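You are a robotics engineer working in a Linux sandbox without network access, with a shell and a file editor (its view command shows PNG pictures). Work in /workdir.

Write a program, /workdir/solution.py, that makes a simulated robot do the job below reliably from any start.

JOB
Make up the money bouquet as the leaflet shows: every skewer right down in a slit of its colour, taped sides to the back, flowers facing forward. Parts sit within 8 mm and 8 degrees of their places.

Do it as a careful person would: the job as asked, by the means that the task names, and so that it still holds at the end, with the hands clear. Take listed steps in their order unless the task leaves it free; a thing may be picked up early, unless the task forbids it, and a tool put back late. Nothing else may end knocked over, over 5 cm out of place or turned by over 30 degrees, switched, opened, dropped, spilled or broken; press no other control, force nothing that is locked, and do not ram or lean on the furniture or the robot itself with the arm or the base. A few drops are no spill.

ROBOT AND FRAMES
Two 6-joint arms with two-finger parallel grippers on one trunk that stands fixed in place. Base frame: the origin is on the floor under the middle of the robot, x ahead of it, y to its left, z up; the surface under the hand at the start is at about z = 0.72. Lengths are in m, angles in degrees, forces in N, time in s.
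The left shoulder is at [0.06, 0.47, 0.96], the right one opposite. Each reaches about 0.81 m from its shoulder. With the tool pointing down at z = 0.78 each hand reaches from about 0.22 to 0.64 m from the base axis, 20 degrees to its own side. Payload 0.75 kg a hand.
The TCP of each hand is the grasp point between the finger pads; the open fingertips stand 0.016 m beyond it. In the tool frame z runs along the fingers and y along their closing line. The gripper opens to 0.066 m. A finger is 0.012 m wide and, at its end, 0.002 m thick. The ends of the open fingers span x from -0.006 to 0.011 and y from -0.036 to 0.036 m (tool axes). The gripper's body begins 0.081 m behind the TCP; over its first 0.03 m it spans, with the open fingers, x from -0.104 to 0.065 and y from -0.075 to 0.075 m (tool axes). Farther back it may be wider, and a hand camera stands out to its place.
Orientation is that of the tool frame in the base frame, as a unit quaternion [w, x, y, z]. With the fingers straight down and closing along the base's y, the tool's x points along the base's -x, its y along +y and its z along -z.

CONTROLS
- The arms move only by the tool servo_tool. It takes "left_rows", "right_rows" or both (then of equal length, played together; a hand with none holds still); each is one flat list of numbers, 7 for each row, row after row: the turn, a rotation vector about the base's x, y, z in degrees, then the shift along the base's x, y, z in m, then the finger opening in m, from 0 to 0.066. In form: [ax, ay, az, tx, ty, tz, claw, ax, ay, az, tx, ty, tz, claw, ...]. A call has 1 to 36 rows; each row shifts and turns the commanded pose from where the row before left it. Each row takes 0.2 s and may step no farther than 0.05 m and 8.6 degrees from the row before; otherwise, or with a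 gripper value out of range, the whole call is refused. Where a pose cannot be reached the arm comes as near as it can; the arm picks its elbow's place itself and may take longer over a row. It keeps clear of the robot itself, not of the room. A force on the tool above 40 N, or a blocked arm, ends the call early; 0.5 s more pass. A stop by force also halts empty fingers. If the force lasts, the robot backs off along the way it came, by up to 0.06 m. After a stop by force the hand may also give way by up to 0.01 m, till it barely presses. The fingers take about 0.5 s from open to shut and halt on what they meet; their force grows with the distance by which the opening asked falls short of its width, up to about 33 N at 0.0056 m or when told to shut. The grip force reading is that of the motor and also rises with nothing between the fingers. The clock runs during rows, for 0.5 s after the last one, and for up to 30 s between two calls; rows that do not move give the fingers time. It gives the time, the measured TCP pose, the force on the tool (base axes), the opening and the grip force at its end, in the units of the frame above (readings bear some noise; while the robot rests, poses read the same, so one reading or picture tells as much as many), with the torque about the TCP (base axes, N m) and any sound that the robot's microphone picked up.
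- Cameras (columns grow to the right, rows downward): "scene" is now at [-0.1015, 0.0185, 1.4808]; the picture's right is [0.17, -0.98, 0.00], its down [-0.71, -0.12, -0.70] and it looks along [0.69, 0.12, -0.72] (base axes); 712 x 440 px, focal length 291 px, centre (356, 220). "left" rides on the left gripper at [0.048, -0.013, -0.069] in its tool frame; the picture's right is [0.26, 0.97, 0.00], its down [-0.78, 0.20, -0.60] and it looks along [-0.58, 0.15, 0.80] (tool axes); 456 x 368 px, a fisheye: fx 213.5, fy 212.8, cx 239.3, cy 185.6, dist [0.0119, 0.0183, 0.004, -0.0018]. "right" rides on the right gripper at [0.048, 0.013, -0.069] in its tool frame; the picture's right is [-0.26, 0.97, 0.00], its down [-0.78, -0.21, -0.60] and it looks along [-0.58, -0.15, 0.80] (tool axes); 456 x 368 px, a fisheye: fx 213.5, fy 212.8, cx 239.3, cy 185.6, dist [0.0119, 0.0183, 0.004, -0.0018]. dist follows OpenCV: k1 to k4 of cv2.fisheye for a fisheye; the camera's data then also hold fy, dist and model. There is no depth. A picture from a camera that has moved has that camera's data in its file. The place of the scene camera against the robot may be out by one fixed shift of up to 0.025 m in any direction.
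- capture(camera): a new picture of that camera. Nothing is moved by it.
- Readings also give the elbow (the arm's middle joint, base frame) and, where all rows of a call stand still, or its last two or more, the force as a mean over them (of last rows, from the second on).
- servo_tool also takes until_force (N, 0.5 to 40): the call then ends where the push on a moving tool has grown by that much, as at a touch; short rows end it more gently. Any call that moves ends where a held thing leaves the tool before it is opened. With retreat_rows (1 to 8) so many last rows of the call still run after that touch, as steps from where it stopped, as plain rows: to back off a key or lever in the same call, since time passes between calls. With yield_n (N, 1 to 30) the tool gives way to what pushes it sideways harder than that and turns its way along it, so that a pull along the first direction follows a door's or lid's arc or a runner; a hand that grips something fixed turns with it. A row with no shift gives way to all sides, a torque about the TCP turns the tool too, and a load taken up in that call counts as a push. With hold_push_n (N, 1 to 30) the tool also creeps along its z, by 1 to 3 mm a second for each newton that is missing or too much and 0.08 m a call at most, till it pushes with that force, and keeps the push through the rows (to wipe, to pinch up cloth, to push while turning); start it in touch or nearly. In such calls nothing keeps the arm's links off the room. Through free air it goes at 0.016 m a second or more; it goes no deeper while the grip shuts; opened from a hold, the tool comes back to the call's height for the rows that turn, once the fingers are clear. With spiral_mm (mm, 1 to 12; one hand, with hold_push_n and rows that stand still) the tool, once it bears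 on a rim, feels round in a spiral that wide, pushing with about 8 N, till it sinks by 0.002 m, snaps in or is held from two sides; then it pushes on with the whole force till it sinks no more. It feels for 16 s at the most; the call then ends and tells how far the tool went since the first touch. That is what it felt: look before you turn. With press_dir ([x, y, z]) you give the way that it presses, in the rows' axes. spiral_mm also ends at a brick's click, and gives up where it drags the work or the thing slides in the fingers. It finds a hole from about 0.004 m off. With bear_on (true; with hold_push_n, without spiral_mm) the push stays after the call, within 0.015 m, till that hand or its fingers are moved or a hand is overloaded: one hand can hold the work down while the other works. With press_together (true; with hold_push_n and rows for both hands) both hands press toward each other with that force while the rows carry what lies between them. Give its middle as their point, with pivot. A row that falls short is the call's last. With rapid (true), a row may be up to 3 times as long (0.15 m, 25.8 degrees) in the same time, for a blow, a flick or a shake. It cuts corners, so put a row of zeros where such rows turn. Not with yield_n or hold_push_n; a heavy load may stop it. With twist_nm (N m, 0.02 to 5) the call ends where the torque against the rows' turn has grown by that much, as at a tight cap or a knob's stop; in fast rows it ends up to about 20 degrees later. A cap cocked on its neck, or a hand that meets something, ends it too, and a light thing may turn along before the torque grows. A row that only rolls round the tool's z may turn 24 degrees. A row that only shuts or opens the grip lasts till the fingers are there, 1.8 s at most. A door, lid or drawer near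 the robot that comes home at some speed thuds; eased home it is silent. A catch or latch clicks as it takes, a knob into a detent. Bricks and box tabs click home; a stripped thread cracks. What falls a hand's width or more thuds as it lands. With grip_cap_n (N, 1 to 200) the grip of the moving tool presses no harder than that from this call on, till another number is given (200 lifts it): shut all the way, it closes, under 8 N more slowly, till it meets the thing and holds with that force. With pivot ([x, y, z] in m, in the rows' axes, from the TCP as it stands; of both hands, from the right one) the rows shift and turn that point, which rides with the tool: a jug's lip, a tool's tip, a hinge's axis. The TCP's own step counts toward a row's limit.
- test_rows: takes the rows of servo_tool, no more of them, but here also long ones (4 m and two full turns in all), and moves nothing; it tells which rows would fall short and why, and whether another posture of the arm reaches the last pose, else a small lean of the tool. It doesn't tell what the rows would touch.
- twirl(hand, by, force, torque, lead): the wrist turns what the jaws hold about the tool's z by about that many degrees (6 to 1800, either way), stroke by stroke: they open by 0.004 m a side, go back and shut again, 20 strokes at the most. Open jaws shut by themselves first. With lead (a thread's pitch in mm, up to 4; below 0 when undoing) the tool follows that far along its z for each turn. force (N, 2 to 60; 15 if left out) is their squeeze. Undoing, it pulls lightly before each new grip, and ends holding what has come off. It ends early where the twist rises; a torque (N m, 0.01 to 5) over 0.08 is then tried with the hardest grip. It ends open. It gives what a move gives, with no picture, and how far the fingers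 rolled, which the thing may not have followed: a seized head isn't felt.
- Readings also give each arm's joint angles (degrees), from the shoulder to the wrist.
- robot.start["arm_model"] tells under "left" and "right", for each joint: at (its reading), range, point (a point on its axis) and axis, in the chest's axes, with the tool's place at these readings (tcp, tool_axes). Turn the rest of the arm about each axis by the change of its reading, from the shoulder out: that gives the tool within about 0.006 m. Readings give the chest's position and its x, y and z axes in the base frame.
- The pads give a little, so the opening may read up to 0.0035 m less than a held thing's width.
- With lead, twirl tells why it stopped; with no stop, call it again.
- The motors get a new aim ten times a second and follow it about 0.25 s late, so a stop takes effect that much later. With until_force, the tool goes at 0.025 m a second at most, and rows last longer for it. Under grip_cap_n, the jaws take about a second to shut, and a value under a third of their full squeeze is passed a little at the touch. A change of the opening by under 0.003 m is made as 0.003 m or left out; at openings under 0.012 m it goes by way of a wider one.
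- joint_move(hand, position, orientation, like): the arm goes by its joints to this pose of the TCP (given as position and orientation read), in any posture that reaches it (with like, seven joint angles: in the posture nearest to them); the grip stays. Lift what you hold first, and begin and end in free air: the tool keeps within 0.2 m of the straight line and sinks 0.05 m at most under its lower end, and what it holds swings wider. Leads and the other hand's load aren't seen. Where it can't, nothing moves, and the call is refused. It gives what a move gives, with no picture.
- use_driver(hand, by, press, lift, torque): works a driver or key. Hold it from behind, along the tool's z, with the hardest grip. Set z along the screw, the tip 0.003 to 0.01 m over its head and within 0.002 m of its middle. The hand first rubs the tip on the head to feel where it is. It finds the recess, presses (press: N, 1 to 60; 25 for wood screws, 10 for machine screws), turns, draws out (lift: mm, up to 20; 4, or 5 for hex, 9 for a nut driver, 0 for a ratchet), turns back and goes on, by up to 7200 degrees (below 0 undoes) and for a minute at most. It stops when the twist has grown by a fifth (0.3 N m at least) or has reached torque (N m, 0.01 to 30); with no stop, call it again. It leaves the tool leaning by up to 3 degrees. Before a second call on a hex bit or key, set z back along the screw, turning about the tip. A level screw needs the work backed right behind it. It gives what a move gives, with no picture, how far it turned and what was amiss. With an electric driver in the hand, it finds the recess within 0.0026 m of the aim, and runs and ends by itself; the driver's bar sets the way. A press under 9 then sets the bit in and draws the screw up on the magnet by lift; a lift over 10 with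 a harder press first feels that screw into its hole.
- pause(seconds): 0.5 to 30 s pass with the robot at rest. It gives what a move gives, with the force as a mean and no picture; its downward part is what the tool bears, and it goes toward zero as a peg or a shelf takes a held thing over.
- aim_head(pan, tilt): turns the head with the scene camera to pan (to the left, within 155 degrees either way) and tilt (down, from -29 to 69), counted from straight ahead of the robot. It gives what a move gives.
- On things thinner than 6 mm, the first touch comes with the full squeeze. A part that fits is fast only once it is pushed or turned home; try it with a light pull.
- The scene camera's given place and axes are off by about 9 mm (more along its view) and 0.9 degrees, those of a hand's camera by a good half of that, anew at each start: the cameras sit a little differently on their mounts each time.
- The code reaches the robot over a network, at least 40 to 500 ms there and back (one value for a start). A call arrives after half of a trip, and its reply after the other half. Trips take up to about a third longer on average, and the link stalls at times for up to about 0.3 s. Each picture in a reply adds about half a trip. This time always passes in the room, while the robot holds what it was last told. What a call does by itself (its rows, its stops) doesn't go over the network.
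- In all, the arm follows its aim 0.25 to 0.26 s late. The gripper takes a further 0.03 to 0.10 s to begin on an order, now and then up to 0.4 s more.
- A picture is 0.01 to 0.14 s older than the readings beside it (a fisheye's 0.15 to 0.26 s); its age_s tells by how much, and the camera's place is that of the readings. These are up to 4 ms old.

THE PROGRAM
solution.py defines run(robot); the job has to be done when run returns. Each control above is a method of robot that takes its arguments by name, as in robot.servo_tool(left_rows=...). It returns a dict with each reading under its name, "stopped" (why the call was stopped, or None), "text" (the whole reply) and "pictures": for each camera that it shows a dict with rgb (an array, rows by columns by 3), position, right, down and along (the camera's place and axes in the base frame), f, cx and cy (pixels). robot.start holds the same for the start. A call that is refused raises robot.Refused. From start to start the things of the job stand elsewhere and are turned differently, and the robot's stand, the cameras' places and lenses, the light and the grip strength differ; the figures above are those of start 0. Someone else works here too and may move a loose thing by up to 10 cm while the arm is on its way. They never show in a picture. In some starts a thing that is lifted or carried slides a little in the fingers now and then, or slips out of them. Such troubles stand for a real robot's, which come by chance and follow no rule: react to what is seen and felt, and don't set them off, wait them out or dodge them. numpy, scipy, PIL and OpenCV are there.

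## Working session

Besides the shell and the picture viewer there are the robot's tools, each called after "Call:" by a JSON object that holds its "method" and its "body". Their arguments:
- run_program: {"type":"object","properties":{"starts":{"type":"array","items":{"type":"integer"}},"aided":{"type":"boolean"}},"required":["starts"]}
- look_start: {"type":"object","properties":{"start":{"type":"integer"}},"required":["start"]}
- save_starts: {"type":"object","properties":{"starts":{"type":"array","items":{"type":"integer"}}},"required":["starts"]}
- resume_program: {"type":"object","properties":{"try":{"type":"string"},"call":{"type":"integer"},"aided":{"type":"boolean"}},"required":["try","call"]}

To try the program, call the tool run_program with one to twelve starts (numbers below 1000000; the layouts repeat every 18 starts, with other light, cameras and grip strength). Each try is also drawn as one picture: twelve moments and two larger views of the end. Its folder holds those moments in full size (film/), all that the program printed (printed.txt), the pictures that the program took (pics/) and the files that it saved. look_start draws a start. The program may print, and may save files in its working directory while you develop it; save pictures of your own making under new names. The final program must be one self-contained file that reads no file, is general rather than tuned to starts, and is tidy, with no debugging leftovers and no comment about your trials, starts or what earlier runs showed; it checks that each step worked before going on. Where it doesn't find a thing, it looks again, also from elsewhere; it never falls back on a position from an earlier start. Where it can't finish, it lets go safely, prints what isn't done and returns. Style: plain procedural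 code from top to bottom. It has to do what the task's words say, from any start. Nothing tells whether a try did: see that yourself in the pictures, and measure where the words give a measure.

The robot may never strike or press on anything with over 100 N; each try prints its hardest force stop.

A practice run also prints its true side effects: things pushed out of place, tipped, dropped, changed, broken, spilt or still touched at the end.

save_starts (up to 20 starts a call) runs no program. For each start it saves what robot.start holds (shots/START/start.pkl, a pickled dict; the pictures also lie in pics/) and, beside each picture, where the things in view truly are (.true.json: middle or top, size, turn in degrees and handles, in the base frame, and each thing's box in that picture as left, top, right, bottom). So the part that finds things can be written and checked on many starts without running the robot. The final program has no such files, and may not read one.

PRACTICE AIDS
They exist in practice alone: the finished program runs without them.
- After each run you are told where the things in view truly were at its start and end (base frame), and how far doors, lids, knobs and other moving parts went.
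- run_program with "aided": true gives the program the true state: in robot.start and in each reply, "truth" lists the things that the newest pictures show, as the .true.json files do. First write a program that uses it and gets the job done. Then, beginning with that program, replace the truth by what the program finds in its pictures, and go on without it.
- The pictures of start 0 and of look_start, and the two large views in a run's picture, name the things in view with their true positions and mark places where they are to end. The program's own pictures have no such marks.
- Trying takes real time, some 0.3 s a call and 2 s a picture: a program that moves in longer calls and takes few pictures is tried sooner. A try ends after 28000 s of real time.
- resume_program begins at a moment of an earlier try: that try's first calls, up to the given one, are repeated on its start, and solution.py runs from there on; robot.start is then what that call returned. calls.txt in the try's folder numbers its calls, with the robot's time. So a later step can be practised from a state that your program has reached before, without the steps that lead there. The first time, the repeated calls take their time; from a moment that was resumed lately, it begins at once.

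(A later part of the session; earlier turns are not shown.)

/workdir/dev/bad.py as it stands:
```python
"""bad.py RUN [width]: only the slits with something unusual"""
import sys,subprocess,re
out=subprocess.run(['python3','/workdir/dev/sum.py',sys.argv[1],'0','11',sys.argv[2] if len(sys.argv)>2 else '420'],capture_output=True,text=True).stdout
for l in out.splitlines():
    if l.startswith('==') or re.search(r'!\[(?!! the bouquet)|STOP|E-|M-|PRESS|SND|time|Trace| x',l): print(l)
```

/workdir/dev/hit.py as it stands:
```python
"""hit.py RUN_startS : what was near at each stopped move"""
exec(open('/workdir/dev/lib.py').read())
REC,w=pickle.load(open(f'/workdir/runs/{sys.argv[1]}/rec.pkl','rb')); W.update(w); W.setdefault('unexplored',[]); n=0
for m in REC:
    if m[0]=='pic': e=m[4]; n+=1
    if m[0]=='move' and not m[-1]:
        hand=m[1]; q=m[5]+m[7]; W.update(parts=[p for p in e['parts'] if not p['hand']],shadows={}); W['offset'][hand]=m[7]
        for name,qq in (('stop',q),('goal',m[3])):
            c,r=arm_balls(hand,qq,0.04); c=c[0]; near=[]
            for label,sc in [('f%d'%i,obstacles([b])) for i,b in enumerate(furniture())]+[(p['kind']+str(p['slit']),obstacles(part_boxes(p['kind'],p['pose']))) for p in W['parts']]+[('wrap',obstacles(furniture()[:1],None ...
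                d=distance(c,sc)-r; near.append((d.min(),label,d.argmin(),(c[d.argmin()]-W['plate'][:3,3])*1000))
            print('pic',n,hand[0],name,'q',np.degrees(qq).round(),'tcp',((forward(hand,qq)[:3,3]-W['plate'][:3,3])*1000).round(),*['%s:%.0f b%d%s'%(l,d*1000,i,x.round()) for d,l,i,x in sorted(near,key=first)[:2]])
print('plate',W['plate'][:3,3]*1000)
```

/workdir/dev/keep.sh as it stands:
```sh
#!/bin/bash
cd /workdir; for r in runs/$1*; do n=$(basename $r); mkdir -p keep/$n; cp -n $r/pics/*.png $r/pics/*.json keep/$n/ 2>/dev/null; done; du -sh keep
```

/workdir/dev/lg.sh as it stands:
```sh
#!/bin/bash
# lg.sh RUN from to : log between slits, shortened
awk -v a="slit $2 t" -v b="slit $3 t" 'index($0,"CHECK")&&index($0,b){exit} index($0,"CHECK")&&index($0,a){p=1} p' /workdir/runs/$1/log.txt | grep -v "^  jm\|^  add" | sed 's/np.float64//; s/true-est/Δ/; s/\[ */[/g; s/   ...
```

Call:
{"method": "run_program", "body": {"starts": [79,80,81,82,83,84,85,86,87,88,89,96], "aided": true}}

```text
start 79: the program ran to its end; ended at 2233 s after 1091 calls; force stops 0; side effects: mb red is still touched; picture: runs/040_start79/film.png
truly, at the start (base frame, m): banknote on a skewer middle [0.392, 0.205, 0.849], turned -90.0 degrees; banknote on a skewer middle [0.452, 0.25, 0.849], turned -90.0 degrees; banknote on a skewer middle [0.512, 0.205, 0.849], turned -90.0 degrees; banknote on a skewer middle [0.572, 0.25, 0.849], turned -90.0 degrees; banknote on a skewer middle [0.632, 0.205, 0.849], turned -90.0 degrees; yellow wafers on a skewer middle [0.627, -0.255, 0.82], turned -90.0 degrees; green crackers on a skewer middle [0.588, -0.33, 0.809], turned -90.0 degrees; purple sweet on a skewer middle [0.547, -0.255, 0.818], turned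 -90.0 degrees; blue greeting on a skewer middle [0.514, -0.33, 0.792], turned -90.0 degrees; black owl on a skewer middle [0.474, -0.255, 0.798], turned -90.0 degrees; red silk daisy middle [0.443, 0.011, 0.728], turned -178.0 degrees; orange silk daisy middle [0.695, -0.213, 0.728], turned -29.0 degrees; yellow wafer carton middle [0.38, 0.775, 0.764], turned -90.0 degrees; purple sweet carton middle [0.37, 0.62, 0.755], turned -90.0 degrees; green cracker carton middle [0.46, 0.775, 0.764], turned -90.0 degrees; purple sweet carton middle [0.37, 0.55, 0.755], turned -90.0 degrees
truly, at the end (base frame, m): banknote on a skewer middle [0.592, -0.03, 0.885], turned -90.0 degrees; banknote on a skewer middle [0.584, 0.016, 0.881], turned -87.0 degrees; banknote on a skewer middle [0.584, -0.076, 0.881], turned -93.0 degrees; banknote on a skewer middle [0.574, 0.058, 0.872], turned -83.0 degrees; banknote on a skewer middle [0.574, -0.119, 0.872], turned -97.0 degrees; yellow wafers on a skewer middle [0.531, -0.031, 0.859], turned -90.0 degrees; green crackers on a skewer middle [0.531, 0.027, 0.843], turned -90.0 degrees; purple sweet on a skewer middle [0.531, -0.089, 0.852], turned -90.0 degrees; blue greeting on a skewer middle [0.503, -0.014, 0.828], turned -92.0 degrees; black owl on a skewer middle [0.501, -0.057, 0.833], turned -85.0 degrees; red silk daisy middle [0.441, 0.134, 0.883], turned -37.0 degrees; pink thank-you topper middle [0.476, 0.406, 0.78], turned -90.0 degrees; purple sweet carton middle [0.37, 0.41, 0.755], turned -90.0 degrees; wrapped foot with marked slits middle [0.586, -0.03, 0.868], turned -90.0 degrees; purple sweet carton middle [0.37, 0.48, 0.755], turned -90.0 degrees; small round tier middle [0.62, 0.435, 0.762], turned -90.0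 degrees

start 80: the program ran to its end; ended at 2174 s after 1085 calls; force stops 1, the hardest at 54 N; side effects: none; picture: runs/040_start80/film.png
truly, at the start (base frame, m): banknote on a skewer middle [0.292, 0.305, 0.849], turned -90.0 degrees; banknote on a skewer middle [0.352, 0.35, 0.849], turned -90.0 degrees; banknote on a skewer middle [0.412, 0.305, 0.849], turned -90.0 degrees; banknote on a skewer middle [0.472, 0.35, 0.849], turned -90.0 degrees; banknote on a skewer middle [0.532, 0.305, 0.849], turned -90.0 degrees; yellow wafers on a skewer middle [0.527, -0.155, 0.82], turned -90.0 degrees; green crackers on a skewer middle [0.488, -0.23, 0.809], turned -90.0 degrees; purple sweet on a skewer middle [0.447, -0.155, 0.818], turned -90.0 degrees; blue greeting on a skewer middle [0.414, -0.23, 0.792], turned -90.0 degrees; black owl on a skewer middle [0.374, -0.155, 0.798], turned -90.0 degrees; red silk daisy middle [0.298, -0.048, 0.725], turned -130.0 degrees; orange silk daisy middle [0.305, -0.054, 0.728], turned 109.0 degrees; wrapped foot with marked slits middle [0.485, 0.07, 0.868], turned -90.0 degrees; pink thank-you topper middle [0.376, 0.506, 0.78], turned -90.0 degrees
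truly, at the end (base frame, m): banknote on a skewer middle [0.492, 0.07, 0.885], turned -90.0 degrees; banknote on a skewer middle [0.484, 0.115, 0.881], turned -87.0 degrees; banknote on a skewer middle [0.484, 0.023, 0.881], turned -93.0 degrees; banknote on a skewer middle [0.475, 0.158, 0.872], turned -83.0 degrees; banknote on a skewer middle [0.475, -0.019, 0.872], turned -97.0 degrees; yellow wafers on a skewer middle [0.431, 0.068, 0.859], turned -90.0 degrees; green crackers on a skewer middle [0.431, 0.126, 0.843], turned -90.0 degrees; purple sweet on a skewer middle [0.43, 0.011, 0.852], turned -90.0 degrees; blue greeting on a skewer middle [0.403, 0.086, 0.828], turned -92.0 degrees; black owl on a skewer middle [0.402, 0.042, 0.833], turned -85.0 degrees; red silk daisy middle [0.403, 0.124, 0.816], turned -101.0 degrees; orange silk daisy middle [0.301, -0.057, 0.728], turned 109.0 degrees; wrapped foot with marked slits middle [0.486, 0.07, 0.868], turned -90.0 degrees; pink thank-you topper middle [0.376, 0.506, 0.78], turned -90.0 degrees; purple sweet carton middle [0.27, 0.51, 0.755], turned -90.0 degrees; small round tier middle [0.52, 0.535, 0.762], turned -90.0 degrees

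start 81: the program ran to its end; ended at 2303 s after 1036 calls; force stops 0; side effects: mb cloud is still touched; picture: runs/040_start81/film.png
truly, at the start (base frame, m): banknote on a skewer middle [0.292, 0.305, 0.849], turned -90.0 degrees; banknote on a skewer middle [0.352, 0.35, 0.849], turned -90.0 degrees; banknote on a skewer middle [0.412, 0.305, 0.849], turned -90.0 degrees; banknote on a skewer middle [0.472, 0.35, 0.849], turned -90.0 degrees; banknote on a skewer middle [0.532, 0.305, 0.849], turned -90.0 degrees; yellow wafers on a skewer middle [0.527, -0.155, 0.82], turned -90.0 degrees; green crackers on a skewer middle [0.488, -0.23, 0.809], turned -90.0 degrees; purple sweet on a skewer middle [0.447, -0.155, 0.818], turned -90.0 degrees; blue greeting on a skewer middle [0.414, -0.23, 0.792], turned -90.0 degrees; black owl on a skewer middle [0.374, -0.155, 0.798], turned -90.0 degrees; red silk daisy middle [0.387, -0.243, 0.762], turned 176.0 degrees; orange silk daisy middle [0.292, 0.122, 0.728], turned 168.0 degrees; wrapped foot with marked slits middle [0.485, 0.07, 0.868], turned -90.0 degrees; pink thank-you topper middle [0.376, 0.506, 0.78], turned -90.0 degrees; bouquet leaflet middle [0.736, 0.07, 1.069], turned -90.0 degrees; purple sweet carton middle [0.27, 0.51, 0.755], turned -90.0 degrees
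truly, at the end (base frame, m): banknote on a skewer middle [0.491, 0.072, 0.885], turned -90.0 degrees; banknote on a skewer middle [0.483, 0.116, 0.881], turned -87.0 degrees; banknote on a skewer middle [0.483, 0.024, 0.881], turned -93.0 degrees; banknote on a skewer middle [0.474, 0.159, 0.872], turned -83.0 degrees; banknote on a skewer middle [0.474, -0.018, 0.872], turned -97.0 degrees; yellow wafers on a skewer middle [0.43, 0.069, 0.859], turned -90.0 degrees; green crackers on a skewer middle [0.431, 0.127, 0.843], turned -90.0 degrees; purple sweet on a skewer middle [0.432, 0.012, 0.852], turned -90.0 degrees; blue greeting on a skewer middle [0.4, 0.087, 0.84], turned -91.0 degrees; black owl on a skewer middle [0.401, 0.043, 0.833], turned -85.0 degrees; red silk daisy middle [0.387, -0.243, 0.762], turned 176.0 degrees; orange silk daisy middle [0.292, 0.122, 0.728], turned 168.0 degrees; wrapped foot with marked slits middle [0.485, 0.071, 0.868], turned -90.0 degrees; bouquet leaflet middle [0.736, 0.07, 1.069], turned -90.0 degrees; purple sweet carton middle [0.27, 0.51, 0.755], turned -90.0 degrees

start 82: the program ran to its end; ended at 2198 s after 1083 calls; force stops 0; side effects: mb red is still touched; picture: runs/040_start82/film.png
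truly, at the start (base frame, m): banknote on a skewer middle [0.342, 0.155, 0.849], turned -90.0 degrees; banknote on a skewer middle [0.402, 0.2, 0.849], turned -90.0 degrees; banknote on a skewer middle [0.462, 0.155, 0.849], turned -90.0 degrees; banknote on a skewer middle [0.522, 0.2, 0.849], turned -90.0 degrees; banknote on a skewer middle [0.582, 0.155, 0.849], turned -90.0 degrees; yellow wafers on a skewer middle [0.577, -0.305, 0.82], turned -90.0 degrees; green crackers on a skewer middle [0.538, -0.38, 0.809], turned -90.0 degrees; purple sweet on a skewer middle [0.497, -0.305, 0.818], turned -90.0 degrees; blue greeting on a skewer middle [0.464, -0.38, 0.792], turned -90.0 degrees; black owl on a skewer middle [0.424, -0.305, 0.798], turned -90.0 degrees; red silk daisy middle [0.29, -0.244, 0.728], turned -30.0 degrees; orange silk daisy middle [0.378, 0.027, 0.728], turned -179.0 degrees; wrapped foot with marked slits middle [0.535, -0.08, 0.868], turned -90.0 degrees; pink thank-you topper middle [0.426, 0.356, 0.78], turned -90.0 degrees; purple sweet carton middle [0.32, 0.36, 0.755], turned -90.0 degrees
truly, at the end (base frame, m): banknote on a skewer middle [0.542, -0.08, 0.885], turned -90.0 degrees; banknote on a skewer middle [0.533, -0.034, 0.881], turned -86.0 degrees; banknote on a skewer middle [0.534, -0.126, 0.881], turned -93.0 degrees; banknote on a skewer middle [0.523, 0.009, 0.872], turned -82.0 degrees; banknote on a skewer middle [0.525, -0.168, 0.872], turned -97.0 degrees; yellow wafers on a skewer middle [0.481, -0.082, 0.859], turned -89.0 degrees; green crackers on a skewer middle [0.481, -0.024, 0.843], turned -89.0 degrees; purple sweet on a skewer middle [0.482, -0.139, 0.852], turned -90.0 degrees; blue greeting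 on a skewer middle [0.452, -0.064, 0.828], turned -91.0 degrees; black owl on a skewer middle [0.451, -0.108, 0.833], turned -85.0 degrees; red silk daisy middle [0.422, 0.014, 0.861], turned -100.0 degrees; orange silk daisy middle [0.378, 0.027, 0.728], turned -179.0 degrees; wrapped foot with marked slits middle [0.535, -0.08, 0.868], turned -89.0 degrees; pink thank-you topper middle [0.426, 0.356, 0.78], turned -90.0 degrees; purple sweet carton middle [0.32, 0.36, 0.755], turned -90.0 degrees; bouquet leaflet middle [0.786, -0.08, 1.069], turned -90.0 degrees

start 83: the program ran to its end; ended at 2255 s after 1146 calls; force stops 0; side effects: mb red is still touched; picture: runs/040_start83/film.png
truly, at the start (base frame, m): banknote on a skewer middle [0.392, 0.155, 0.849], turned -90.0 degrees; banknote on a skewer middle [0.452, 0.2, 0.849], turned -90.0 degrees; banknote on a skewer middle [0.512, 0.155, 0.849], turned -90.0 degrees; banknote on a skewer middle [0.572, 0.2, 0.849], turned -90.0 degrees; banknote on a skewer middle [0.632, 0.155, 0.849], turned -90.0 degrees; yellow wafers on a skewer middle [0.627, -0.305, 0.82], turned -90.0 degrees; green crackers on a skewer middle [0.588, -0.38, 0.809], turned -90.0 degrees; purple sweet on a skewer middle [0.547, -0.305, 0.818], turned -90.0 degrees; blue greeting on a skewer middle [0.514, -0.38, 0.792], turned -90.0 degrees; black owl on a skewer middle [0.474, -0.305, 0.798], turned -90.0 degrees; red silk daisy middle [0.358, -0.244, 0.728], turned -169.0 degrees; orange silk daisy middle [0.39, -0.082, 0.728], turned 145.0 degrees; yellow wafer carton middle [0.38, 0.725, 0.764], turned -90.0 degrees; green cracker carton middle [0.46, 0.725, 0.764], turned -90.0 degrees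; purple sweet carton middle [0.37, 0.57, 0.755], turned -90.0 degrees; green cracker carton middle [0.46, 0.808, 0.764], turned -90.0 degrees
truly, at the end (base frame, m): banknote on a skewer middle [0.592, -0.078, 0.885], turned -89.0 degrees; banknote on a skewer middle [0.584, -0.034, 0.881], turned -86.0 degrees; banknote on a skewer middle [0.584, -0.126, 0.881], turned -93.0 degrees; banknote on a skewer middle [0.574, 0.008, 0.872], turned -82.0 degrees; banknote on a skewer middle [0.575, -0.169, 0.872], turned -97.0 degrees; yellow wafers on a skewer middle [0.531, -0.082, 0.859], turned -90.0 degrees; green crackers on a skewer middle [0.53, -0.024, 0.843], turned -89.0 degrees; purple sweet on a skewer middle [0.531, -0.139, 0.852], turned -90.0 degrees; blue greeting on a skewer middle [0.503, -0.064, 0.828], turned -92.0 degrees; black owl on a skewer middle [0.502, -0.108, 0.833], turned -85.0 degrees; red silk daisy middle [0.5, -0.013, 0.829], turned -102.0 degrees; orange silk daisy middle [0.39, -0.082, 0.728], turned 145.0 degrees; wrapped foot with marked slits middle [0.586, -0.08, 0.868], turned -90.0 degrees; pink thank-you topper middle [0.476, 0.356, 0.78], turned -90.0 degrees; purple sweet carton middle [0.37, 0.36, 0.755], turned -90.0 degrees; bouquet leaflet middle [0.836, -0.08, 1.069], turned -90.0 degrees

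start 84: the program ran to its end; ended at 2303 s after 1025 calls; force stops 0; side effects: mb red is still touched; picture: runs/040_start84/film.png
truly, at the start (base frame, m): banknote on a skewer middle [0.292, 0.255, 0.849], turned -90.0 degrees; banknote on a skewer middle [0.352, 0.3, 0.849], turned -90.0 degrees; banknote on a skewer middle [0.412, 0.255, 0.849], turned -90.0 degrees; banknote on a skewer middle [0.472, 0.3, 0.849], turned -90.0 degrees; banknote on a skewer middle [0.532, 0.255, 0.849], turned -90.0 degrees; yellow wafers on a skewer middle [0.528, -0.205, 0.82], turned -90.0 degrees; green crackers on a skewer middle [0.488, -0.28, 0.809], turned -90.0 degrees; purple sweet on a skewer middle [0.448, -0.205, 0.818], turned -90.0 degrees; blue greeting on a skewer middle [0.414, -0.28, 0.792], turned -90.0 degrees; black owl on a skewer middle [0.374, -0.205, 0.798], turned -90.0 degrees; red silk daisy middle [0.293, 0.009, 0.728], turned -118.0 degrees; orange silk daisy middle [0.298, -0.066, 0.728], turned -99.0 degrees; wrapped foot with marked slits middle [0.485, 0.02, 0.868], turned -90.0 degrees; pink thank-you topper middle [0.375, 0.456, 0.78], turned -90.0 degrees; bouquet leaflet middle [0.743, 0.019, 1.069], turned -90.0 degrees; purple sweet carton middle [0.27, 0.46, 0.755], turned -90.0 degrees
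truly, at the end (base frame, m): banknote on a skewer middle [0.491, 0.021, 0.885], turned -90.0 degrees; banknote on a skewer middle [0.483, 0.066, 0.881], turned -86.0 degrees; banknote on a skewer middle [0.483, -0.026, 0.881], turned -93.0 degrees; banknote on a skewer middle [0.473, 0.108, 0.872], turned -83.0 degrees; banknote on a skewer middle [0.474, -0.069, 0.872], turned -97.0 degrees; yellow wafers on a skewer middle [0.43, 0.018, 0.859], turned -90.0 degrees; green crackers on a skewer middle [0.431, 0.076, 0.843], turned -89.0 degrees; purple sweet on a skewer middle [0.431, -0.039, 0.852], turned -90.0 degrees; blue greeting on a skewer middle [0.402, 0.036, 0.828], turned -92.0 degrees; black owl on a skewer middle [0.401, -0.008, 0.833], turned -85.0 degrees; red silk daisy middle [0.4, 0.082, 0.826], turned -100.0 degrees; orange silk daisy middle [0.298, -0.066, 0.728], turned -99.0 degrees; wrapped foot with marked slits middle [0.485, 0.02, 0.868], turned -90.0 degrees; pink thank-you topper middle [0.375, 0.456, 0.78], turned -90.0 degrees; bouquet leaflet middle [0.743, 0.019, 1.069], turned -90.0 degrees; purple sweet carton middle [0.27, 0.46, 0.755], turned -90.0 degrees

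start 85: the program ran to its end; ended at 2316 s after 1157 calls; force stops 0; side effects: mb orange is still touched; picture: runs/040_start85/film.png
truly, at the start (base frame, m): banknote on a skewer middle [0.292, 0.255, 0.849], turned -90.0 degrees; banknote on a skewer middle [0.352, 0.3, 0.849], turned -90.0 degrees; banknote on a skewer middle [0.412, 0.255, 0.849], turned -90.0 degrees; banknote on a skewer middle [0.472, 0.3, 0.849], turned -90.0 degrees; banknote on a skewer middle [0.532, 0.255, 0.849], turned -90.0 degrees; yellow wafers on a skewer middle [0.527, -0.205, 0.82], turned -90.0 degrees; green crackers on a skewer middle [0.488, -0.28, 0.809], turned -90.0 degrees; purple sweet on a skewer middle [0.447, -0.205, 0.818], turned -90.0 degrees; blue greeting on a skewer middle [0.415, -0.28, 0.792], turned -90.0 degrees; black owl on a skewer middle [0.374, -0.205, 0.798], turned -90.0 degrees; red silk daisy middle [0.293, -0.092, 0.728], turned -179.0 degrees; orange silk daisy middle [0.365, -0.302, 0.751], turned 116.0 degrees; wrapped foot with marked slits middle [0.485, 0.02, 0.868], turned -90.0 degrees; pink thank-you topper middle [0.376, 0.456, 0.78], turned -90.0 degrees; purple sweet carton middle [0.27, 0.46, 0.755], turned -90.0 degrees; small round tier middle [0.52, 0.485, 0.762], turned -90.0 degrees
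truly, at the end (base frame, m): banknote on a skewer middle [0.492, 0.019, 0.885], turned -90.0 degrees; banknote on a skewer middle [0.484, 0.065, 0.881], turned -87.0 degrees; banknote on a skewer middle [0.484, -0.027, 0.881], turned -94.0 degrees; banknote on a skewer middle [0.474, 0.108, 0.872], turned -83.0 degrees; banknote on a skewer middle [0.474, -0.069, 0.872], turned -97.0 degrees; yellow wafers on a skewer middle [0.431, 0.018, 0.859], turned -90.0 degrees; green crackers on a skewer middle [0.432, 0.076, 0.843], turned -90.0 degrees; purple sweet on a skewer middle [0.43, -0.039, 0.852], turned -91.0 degrees; blue greeting on a skewer middle [0.403, 0.036, 0.828], turned -92.0 degrees; black owl on a skewer middle [0.401, -0.007, 0.833], turned -86.0 degrees; red silk daisy middle [0.403, 0.075, 0.816], turned -101.0 degrees; orange silk daisy middle [0.401, -0.043, 0.825], turned -79.0 degrees; wrapped foot with marked slits middle [0.486, 0.02, 0.868], turned -90.0 degrees; bouquet leaflet middle [0.736, 0.02, 1.069], turned -90.0 degrees

start 86: the program ran to its end; ended at 2327 s after 978 calls; force stops 0; side effects: none; picture: runs/040_start86/film.png
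truly, at the start (base frame, m): banknote on a skewer middle [0.292, 0.105, 0.849], turned -90.0 degrees; banknote on a skewer middle [0.352, 0.15, 0.849], turned -90.0 degrees; banknote on a skewer middle [0.412, 0.105, 0.849], turned -90.0 degrees; banknote on a skewer middle [0.472, 0.15, 0.849], turned -90.0 degrees; banknote on a skewer middle [0.532, 0.105, 0.849], turned -90.0 degrees; yellow wafers on a skewer middle [0.527, -0.355, 0.82], turned -90.0 degrees; green crackers on a skewer middle [0.488, -0.43, 0.809], turned -90.0 degrees; purple sweet on a skewer middle [0.447, -0.355, 0.818], turned -90.0 degrees; blue greeting on a skewer middle [0.414, -0.43, 0.792], turned -90.0 degrees; black owl on a skewer middle [0.374, -0.355, 0.798], turned -90.0 degrees; red silk daisy middle [0.313, -0.285, 0.728], turned -118.0 degrees; orange silk daisy middle [0.262, -0.183, 0.728], turned 55.0 degrees; wrapped foot with marked slits middle [0.485, -0.13, 0.868], turned -90.0 degrees; pink thank-you topper middle [0.376, 0.306, 0.78], turned -90.0 degrees; purple sweet carton middle [0.27, 0.31, 0.755], turned -90.0 degrees
truly, at the end (base frame, m): banknote on a skewer middle [0.491, -0.131, 0.885], turned -90.0 degrees; banknote on a skewer middle [0.483, -0.084, 0.881], turned -87.0 degrees; banknote on a skewer middle [0.483, -0.176, 0.881], turned -94.0 degrees; banknote on a skewer middle [0.474, -0.042, 0.872], turned -83.0 degrees; banknote on a skewer middle [0.473, -0.219, 0.872], turned -97.0 degrees; yellow wafers on a skewer middle [0.431, -0.131, 0.859], turned -90.0 degrees; green crackers on a skewer middle [0.43, -0.074, 0.843], turned -90.0 degrees; purple sweet on a skewer middle [0.43, -0.189, 0.852], turned -91.0 degrees; blue greeting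 on a skewer middle [0.414, -0.43, 0.792], turned -90.0 degrees; black owl on a skewer middle [0.374, -0.355, 0.798], turned -90.0 degrees; red silk daisy middle [0.313, -0.285, 0.728], turned -118.0 degrees; orange silk daisy middle [0.262, -0.183, 0.728], turned 55.0 degrees; wrapped foot with marked slits middle [0.485, -0.13, 0.868], turned -90.0 degrees; bouquet leaflet middle [0.736, -0.133, 1.069], turned -92.0 degrees; purple sweet carton middle [0.27, 0.31, 0.755], turned -90.0 degrees

start 87: the program ran to its end; ended at 2189 s after 1150 calls; force stops 0; side effects: mb red is still touched; picture: runs/040_start87/film.png
truly, at the start (base frame, m): banknote on a skewer middle [0.292, 0.155, 0.849], turned -90.0 degrees; banknote on a skewer middle [0.352, 0.2, 0.849], turned -90.0 degrees; banknote on a skewer middle [0.412, 0.155, 0.849], turned -90.0 degrees; banknote on a skewer middle [0.472, 0.2, 0.849], turned -90.0 degrees; banknote on a skewer middle [0.532, 0.155, 0.849], turned -90.0 degrees; yellow wafers on a skewer middle [0.527, -0.305, 0.82], turned -90.0 degrees; green crackers on a skewer middle [0.488, -0.38, 0.809], turned -90.0 degrees; purple sweet on a skewer middle [0.447, -0.305, 0.818], turned -90.0 degrees; blue greeting on a skewer middle [0.414, -0.38, 0.792], turned -90.0 degrees; black owl on a skewer middle [0.374, -0.305, 0.798], turned -90.0 degrees; red silk daisy middle [0.282, -0.197, 0.728], turned 164.0 degrees; orange silk daisy middle [0.309, 0.056, 0.728], turned -71.0 degrees; wrapped foot with marked slits middle [0.485, -0.08, 0.868], turned -90.0 degrees; bouquet leaflet middle [0.736, -0.08, 1.069], turned -90.0 degrees; pink thank-you topper middle [0.376, 0.356, 0.78], turned -90.0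 degrees
truly, at the end (base frame, m): banknote on a skewer middle [0.492, -0.081, 0.885], turned -90.0 degrees; banknote on a skewer middle [0.484, -0.035, 0.881], turned -87.0 degrees; banknote on a skewer middle [0.484, -0.127, 0.881], turned -94.0 degrees; banknote on a skewer middle [0.475, 0.008, 0.872], turned -83.0 degrees; banknote on a skewer middle [0.474, -0.169, 0.872], turned -97.0 degrees; yellow wafers on a skewer middle [0.431, -0.082, 0.859], turned -90.0 degrees; green crackers on a skewer middle [0.431, -0.024, 0.843], turned -90.0 degrees; purple sweet on a skewer middle [0.43, -0.139, 0.852], turned -91.0 degrees; blue greeting on a skewer middle [0.403, -0.064, 0.828], turned -92.0 degrees; black owl on a skewer middle [0.402, -0.107, 0.833], turned -86.0 degrees; red silk daisy middle [0.4, -0.015, 0.83], turned -99.0 degrees; orange silk daisy middle [0.309, 0.056, 0.728], turned -71.0 degrees; wrapped foot with marked slits middle [0.486, -0.08, 0.868], turned -90.0 degrees; pink thank-you topper middle [0.376, 0.356, 0.78], turned -90.0 degrees; bouquet leaflet middle [0.736, -0.08, 1.069], turned -90.0 degrees; purple sweet carton middle [0.27, 0.36, 0.755], turned -90.0 degrees

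start 88: the program ran to its end; ended at 2415 s after 990 calls; force stops 0; side effects: mb cloud is still touched; picture: runs/040_start88/film.png
truly, at the start (base frame, m): banknote on a skewer middle [0.342, 0.255, 0.849], turned -90.0 degrees; banknote on a skewer middle [0.402, 0.3, 0.849], turned -90.0 degrees; banknote on a skewer middle [0.462, 0.255, 0.849], turned -90.0 degrees; banknote on a skewer middle [0.522, 0.3, 0.849], turned -90.0 degrees; banknote on a skewer middle [0.582, 0.255, 0.849], turned -90.0 degrees; yellow wafers on a skewer middle [0.577, -0.205, 0.82], turned -90.0 degrees; green crackers on a skewer middle [0.538, -0.28, 0.809], turned -90.0 degrees; purple sweet on a skewer middle [0.497, -0.205, 0.818], turned -90.0 degrees; blue greeting on a skewer middle [0.464, -0.28, 0.792], turned -90.0 degrees; black owl on a skewer middle [0.424, -0.205, 0.798], turned -90.0 degrees; red silk daisy middle [0.639, -0.331, 0.728], turned 161.0 degrees; orange silk daisy middle [0.299, -0.156, 0.728], turned 88.0 degrees; wrapped foot with marked slits middle [0.535, 0.02, 0.868], turned -90.0 degrees; pink thank-you topper middle [0.426, 0.456, 0.78], turned -90.0 degrees; purple sweet carton middle [0.32, 0.46, 0.755], turned -90.0 degrees
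truly, at the end (base frame, m): banknote on a skewer middle [0.542, 0.02, 0.885], turned -90.0 degrees; banknote on a skewer middle [0.534, 0.067, 0.881], turned -87.0 degrees; banknote on a skewer middle [0.534, -0.025, 0.881], turned -93.0 degrees; banknote on a skewer middle [0.524, 0.109, 0.872], turned -83.0 degrees; banknote on a skewer middle [0.524, -0.068, 0.872], turned -97.0 degrees; yellow wafers on a skewer middle [0.481, 0.019, 0.859], turned -90.0 degrees; green crackers on a skewer middle [0.48, 0.077, 0.843], turned -90.0 degrees; purple sweet on a skewer middle [0.48, -0.038, 0.852], turned -90.0 degrees; blue greeting on a skewer middle [0.453, 0.036, 0.828], turned -92.0 degrees; black owl on a skewer middle [0.451, -0.006, 0.833], turned -86.0 degrees; red silk daisy middle [0.639, -0.331, 0.728], turned 161.0 degrees; orange silk daisy middle [0.299, -0.156, 0.728], turned 88.0 degrees; wrapped foot with marked slits middle [0.536, 0.021, 0.868], turned -90.0 degrees; bouquet leaflet middle [0.786, 0.02, 1.069], turned -90.0 degrees; pink thank-you topper middle [0.426, 0.456, 0.78], turned -90.0 degrees; purple sweet carton middle [0.32, 0.46, 0.755], turned -90.0 degrees

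start 89: the program ran to its end; ended at 2437 s after 1032 calls; force stops 0; side effects: none; picture: runs/040_start89/film.png
truly, at the start (base frame, m): banknote on a skewer middle [0.292, 0.105, 0.849], turned -90.0 degrees; banknote on a skewer middle [0.352, 0.15, 0.849], turned -90.0 degrees; banknote on a skewer middle [0.412, 0.105, 0.849], turned -90.0 degrees; banknote on a skewer middle [0.472, 0.15, 0.849], turned -90.0 degrees; banknote on a skewer middle [0.532, 0.105, 0.849], turned -90.0 degrees; yellow wafers on a skewer middle [0.527, -0.355, 0.82], turned -90.0 degrees; green crackers on a skewer middle [0.488, -0.43, 0.809], turned -90.0 degrees; purple sweet on a skewer middle [0.447, -0.355, 0.818], turned -90.0 degrees; blue greeting on a skewer middle [0.414, -0.43, 0.792], turned -90.0 degrees; black owl on a skewer middle [0.374, -0.355, 0.798], turned -90.0 degrees; red silk daisy middle [0.293, -0.385, 0.762], turned 124.0 degrees; orange silk daisy middle [0.301, -0.269, 0.728], turned 102.0 degrees; wrapped foot with marked slits middle [0.485, -0.13, 0.868], turned -90.0 degrees; pink thank-you topper middle [0.376, 0.306, 0.78], turned -90.0 degrees; bouquet leaflet middle [0.736, -0.13, 1.069], turned -90.0 degrees; purple sweet carton middle [0.27, 0.31, 0.755], turned -90.0 degrees
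truly, at the end (base frame, m): banknote on a skewer middle [0.492, -0.129, 0.885], turned -90.0 degrees; banknote on a skewer middle [0.484, -0.083, 0.881], turned -87.0 degrees; banknote on a skewer middle [0.484, -0.175, 0.881], turned -93.0 degrees; banknote on a skewer middle [0.475, -0.041, 0.872], turned -83.0 degrees; banknote on a skewer middle [0.475, -0.218, 0.872], turned -97.0 degrees; yellow wafers on a skewer middle [0.431, -0.131, 0.859], turned -90.0 degrees; green crackers on a skewer middle [0.43, -0.073, 0.843], turned -90.0 degrees; purple sweet on a skewer middle [0.43, -0.188, 0.852], turned -90.0 degrees; blue greeting on a skewer middle [0.414, -0.43, 0.792], turned -90.0 degrees; black owl on a skewer middle [0.402, -0.157, 0.833], turned -85.0 degrees; red silk daisy middle [0.293, -0.385, 0.762], turned 124.0 degrees; orange silk daisy middle [0.301, -0.269, 0.728], turned 102.0 degrees; wrapped foot with marked slits middle [0.486, -0.129, 0.868], turned -90.0 degrees; purple sweet carton middle [0.27, 0.45, 0.755], turned -90.0 degrees; pink thank-you topper middle [0.376, 0.306, 0.78], turned -90.0 degrees; purple sweet carton middle [0.27, 0.52, 0.755], turned -90.0 degrees

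start 96: the program ran to its end; ended at 2304 s after 1109 calls; force stops 0; side effects: mb red is still touched; picture: runs/040_start96/film.png
truly, at the start (base frame, m): banknote on a skewer middle [0.342, 0.155, 0.849], turned -90.0 degrees; banknote on a skewer middle [0.402, 0.2, 0.849], turned -90.0 degrees; banknote on a skewer middle [0.462, 0.155, 0.849], turned -90.0 degrees; banknote on a skewer middle [0.522, 0.2, 0.849], turned -90.0 degrees; banknote on a skewer middle [0.582, 0.155, 0.849], turned -90.0 degrees; yellow wafers on a skewer middle [0.577, -0.305, 0.82], turned -90.0 degrees; green crackers on a skewer middle [0.538, -0.38, 0.809], turned -90.0 degrees; purple sweet on a skewer middle [0.497, -0.305, 0.818], turned -90.0 degrees; blue greeting on a skewer middle [0.464, -0.38, 0.792], turned -90.0 degrees; black owl on a skewer middle [0.424, -0.305, 0.798], turned -90.0 degrees; red silk daisy middle [0.628, -0.363, 0.728], turned 1.0 degrees; orange silk daisy middle [0.336, -0.019, 0.728], turned 38.0 degrees; wrapped foot with marked slits middle [0.535, -0.08, 0.868], turned -90.0 degrees; pink thank-you topper middle [0.426, 0.356, 0.78], turned -90.0 degrees; purple sweet carton middle [0.32, 0.36, 0.755], turned -90.0 degrees; purple sweet carton middle [0.32, 0.43, 0.755], turned -90.0 degrees
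truly, at the end (base frame, m): banknote on a skewer middle [0.542, -0.079, 0.885], turned -90.0 degrees; banknote on a skewer middle [0.534, -0.033, 0.881], turned -87.0 degrees; banknote on a skewer middle [0.534, -0.125, 0.881], turned -93.0 degrees; banknote on a skewer middle [0.525, 0.009, 0.872], turned -83.0 degrees; banknote on a skewer middle [0.525, -0.168, 0.872], turned -97.0 degrees; yellow wafers on a skewer middle [0.481, -0.081, 0.859], turned -90.0 degrees; green crackers on a skewer middle [0.48, -0.023, 0.843], turned -90.0 degrees; purple sweet on a skewer middle [0.48, -0.138, 0.852], turned -90.0 degrees; blue greeting on a skewer middle [0.453, -0.063, 0.828], turned -92.0 degrees; black owl on a skewer middle [0.452, -0.106, 0.833], turned -85.0 degrees; red silk daisy middle [0.445, -0.002, 0.846], turned -99.0 degrees; orange silk daisy middle [0.336, -0.019, 0.728], turned 38.0 degrees; wrapped foot with marked slits middle [0.536, -0.079, 0.868], turned -90.0 degrees; pink thank-you topper middle [0.426, 0.356, 0.78], turned -90.0 degrees; bouquet leaflet middle [0.787, -0.088, 1.069], turned -91.0 degrees; purple sweet carton middle [0.32, 0.36, 0.755], turned -90.0 degrees
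```

```bash
cd /workdir && bash dev/keep.sh 040; grep -c "time limit" runs/040_*/log.txt; cat dev/y1.py; python3 dev/bad.py 040 160 | head -80
```

```text
1.8G	keep
runs/040_start79/log.txt:1
runs/040_start80/log.txt:1
runs/040_start81/log.txt:1
runs/040_start82/log.txt:1
runs/040_start83/log.txt:1
runs/040_start84/log.txt:1
runs/040_start85/log.txt:1
runs/040_start86/log.txt:1
runs/040_start87/log.txt:1
runs/040_start88/log.txt:1
runs/040_start89/log.txt:1
runs/040_start96/log.txt:1
LIMIT=4500
def experiment(robot):
    real_run(robot)
    picture('scene')
== 040_start79
4 (191s) K:lface(s151,a150,u) >front(s49,p35,u) PUTr E-*2 E+ M+ D32.8/33.4
10 (139s) K:ltips(s63,p160,u<0,-18>) >edge(s18,p-60,u) >face(s100,a120,f) time
== 040_start80
7 (191s) K:rface(s152,a30,f) >front(s68,p20,u) PUTl E+ M+ D21.5/21.2 PRESSr D32.3/33.3
10 (184s) K:rtips(s15,p170,f<0,0>) STOP54 >face(s100,a120,f) PUTl E+ M+(19) time
== 040_start81
5 (258s) K:rface(s156,a75,u) >front(s70,p15,u) ![he grasp is out of reach] >edge(s18,p-40,u) >front(s58,p30,u) PUTr E+ M+ D33.2/32.5
9 (310s) K:rface(s112,a45,f) >front(s54,p30,u) PUTl ![the slit is out of reach] >edge(s22,p-160,u) >front(s60,p30,u) PUTl E+ M+ time
== 040_start82
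10 (148s) K:redge(s48,p-140,f) >face(s100,a120,f) PUTl time
== 040_start83
10 (160s) K:redge(s38,p-180,f) >face(s100,a120,f) PUTl E+ M+(16) time
== 040_start84
10 (198s) K:redge(s28,p-180,u) >face(s100,a120,f) PUTl E+ time
== 040_start85
11 (200s) K:redge(s18,p-180,u) >edge(s58,p-0,u) >face(s100,a75,u) PUTr E+ time
== 040_start86
0 (216s) K:lface(s226,a75,u) >front(s64,p25,u) PUTr E- E+ M+ D32.4/32.6
4 (287s) K:lface(s151,a150,u) >front(s49,p35,u) PUTr E-*2 E+ M+ D33.7/33.2
7 (258s) K:rface(s152,a60,u) >edge(s18,p-40,u) >front(s63,p25,u) PUTr E+ M+ time
== 040_start87
0 (166s) K:lface(s226,a75,u) >front(s64,p25,u) PUTr E- E+ M+ D32.5/32.6
3 (119s) K:lfront(s49,p40,u) PUTl E- E+ M+ D32.5/32.8
6 (185s) K:rface(s134,a45,u) >front(s68,p20,u) PUTl E+ M+ D26.2/27.6 PRESSl D32.3/33.4
10 (175s) K:redge(s48,p-140,f) >face(s100,a120,f) PUTl E+ M+(17) time
== 040_start88
0 (214s) K:lface(s226,a60,u) >front(s82,p20,u) PUTr E- E+ M+ D33.0/32.6
7 (313s) K:rface(s152,a45,u) >front(s70,p15,u) PUTl ![the slit is out of reach] >edge(s18,p-120,u) >front(s70,p15,u) PUTl E+ M+ D33.7/33.3
9 (184s) K:rfront(s57,p35,u) PUTr E+ M+ D20.9/20.6 PRESSl time
== 040_start89
4 (174s) K:lface(s151,a150,u) >front(s49,p35,u) PUTr E- E+ M+ D32.8/33.1
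9 (53s) K:rfront(s49,p45,u) time
== 040_start96
3 (133s) K:lfront(s49,p40,u) PUTl E- E+ M+ D32.5/33.3
9 (138s) K:rfront(s57,p35,u) PUTr E- E+ M+ D34.4/33.4
10 (190s) K:rtips(s63,p170,f<0,0>) >face(s100,a120,f) PUTl time
```

```bash
cd /workdir && sed -i 's/LIMIT=4500/LIMIT=26000/' dev/y1.py && OPENBLAS_NUM_THREADS=1 python3 dev/hit.py 040_start80 | tail -20; bash dev/lg.sh 040_start80 10 11 200 | head -40
```

```text
plate [439.45  72.44 800.35]
CHECK 986 slit 10 t 1989.8 real 4101 cpu 141 pic 134
 examine r True pic 134-135 rot [0.5 1.3] tip [-1.2 -0.4 2.2] sd 0.8 0.6 33 Δ [2.2 0.1 0.5] tilt 84/83 yaw -130
 PICK red daisy ('right', 6.1, 'tips(s15,p170,f<0,0>) > face(s100,a120,f)')
 glance r True pic 136 rot [-0. -0.1] tip [0.3 -0.2 -0.4] sd 1.4 1.0 3 Δ [2. 0.5 0.3] tilt 84/83 yaw -130
STOPPED 2046.6 servo_tool stopped in row 1 (right hand): the force on the tool passed its limit at 54 N (the readings are from after the stop) [] call 1016
 grip r 0.0049 33.0
 PASS r tips(s15,p170,f) > face(s100,a120,f) call 1019
 examine l True pic 137-138 rot [0.1 -0.7] tip [-1.8 0.2 -0. ] sd 0.4 5.0 22 Δ [1.6 1.5 2. ] tilt 75/75 yaw -154
 grip l 0.0147 12.4
 PUT l face(s100,a120,f) call 1042
 examine r True pic 139-142 rot [-0.2 -1. ] tip [0.3 -0.3 1.6] sd 0.8 0.8 3333 Δ [3.9 1.1 0.6] tilt 40/40 yaw -101
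 examine r True pic 143-144 rot [0. -0.] tip [0.2 0.3 0.3] sd 0.5 0.9 32 Δ [3.3 -0.2 0.6] tilt 39/39 yaw -100
 enter True [0.1 -0.1 9.6] [0.1 0.1 6.2] [0.2 0.3 3.6] [-0.8 0.5 1. ] [0.9 0.6 -1.7] [0.9 0.7 -5.2] [0.8 0.7 -8.5] call 1071
 slide to -17: -18 aside [0.5 -0.4]
 examine r True pic 145-146 rot [-0. 0.8] tip [-0.7 0.7 0. ] sd 0.6 3.0 22 Δ [3. -0.7 0.1] tilt 39/39 yaw -99
 in_mouth True call 1077 TRUE [4. 0.1 -18.8] tilt 39/39
 slide to -38: -27 -34 -37 aside [0.9 -2.4]
time limit
CHECK 1085 end t 2174.0 real 4503 cpu 152 pic 147
```

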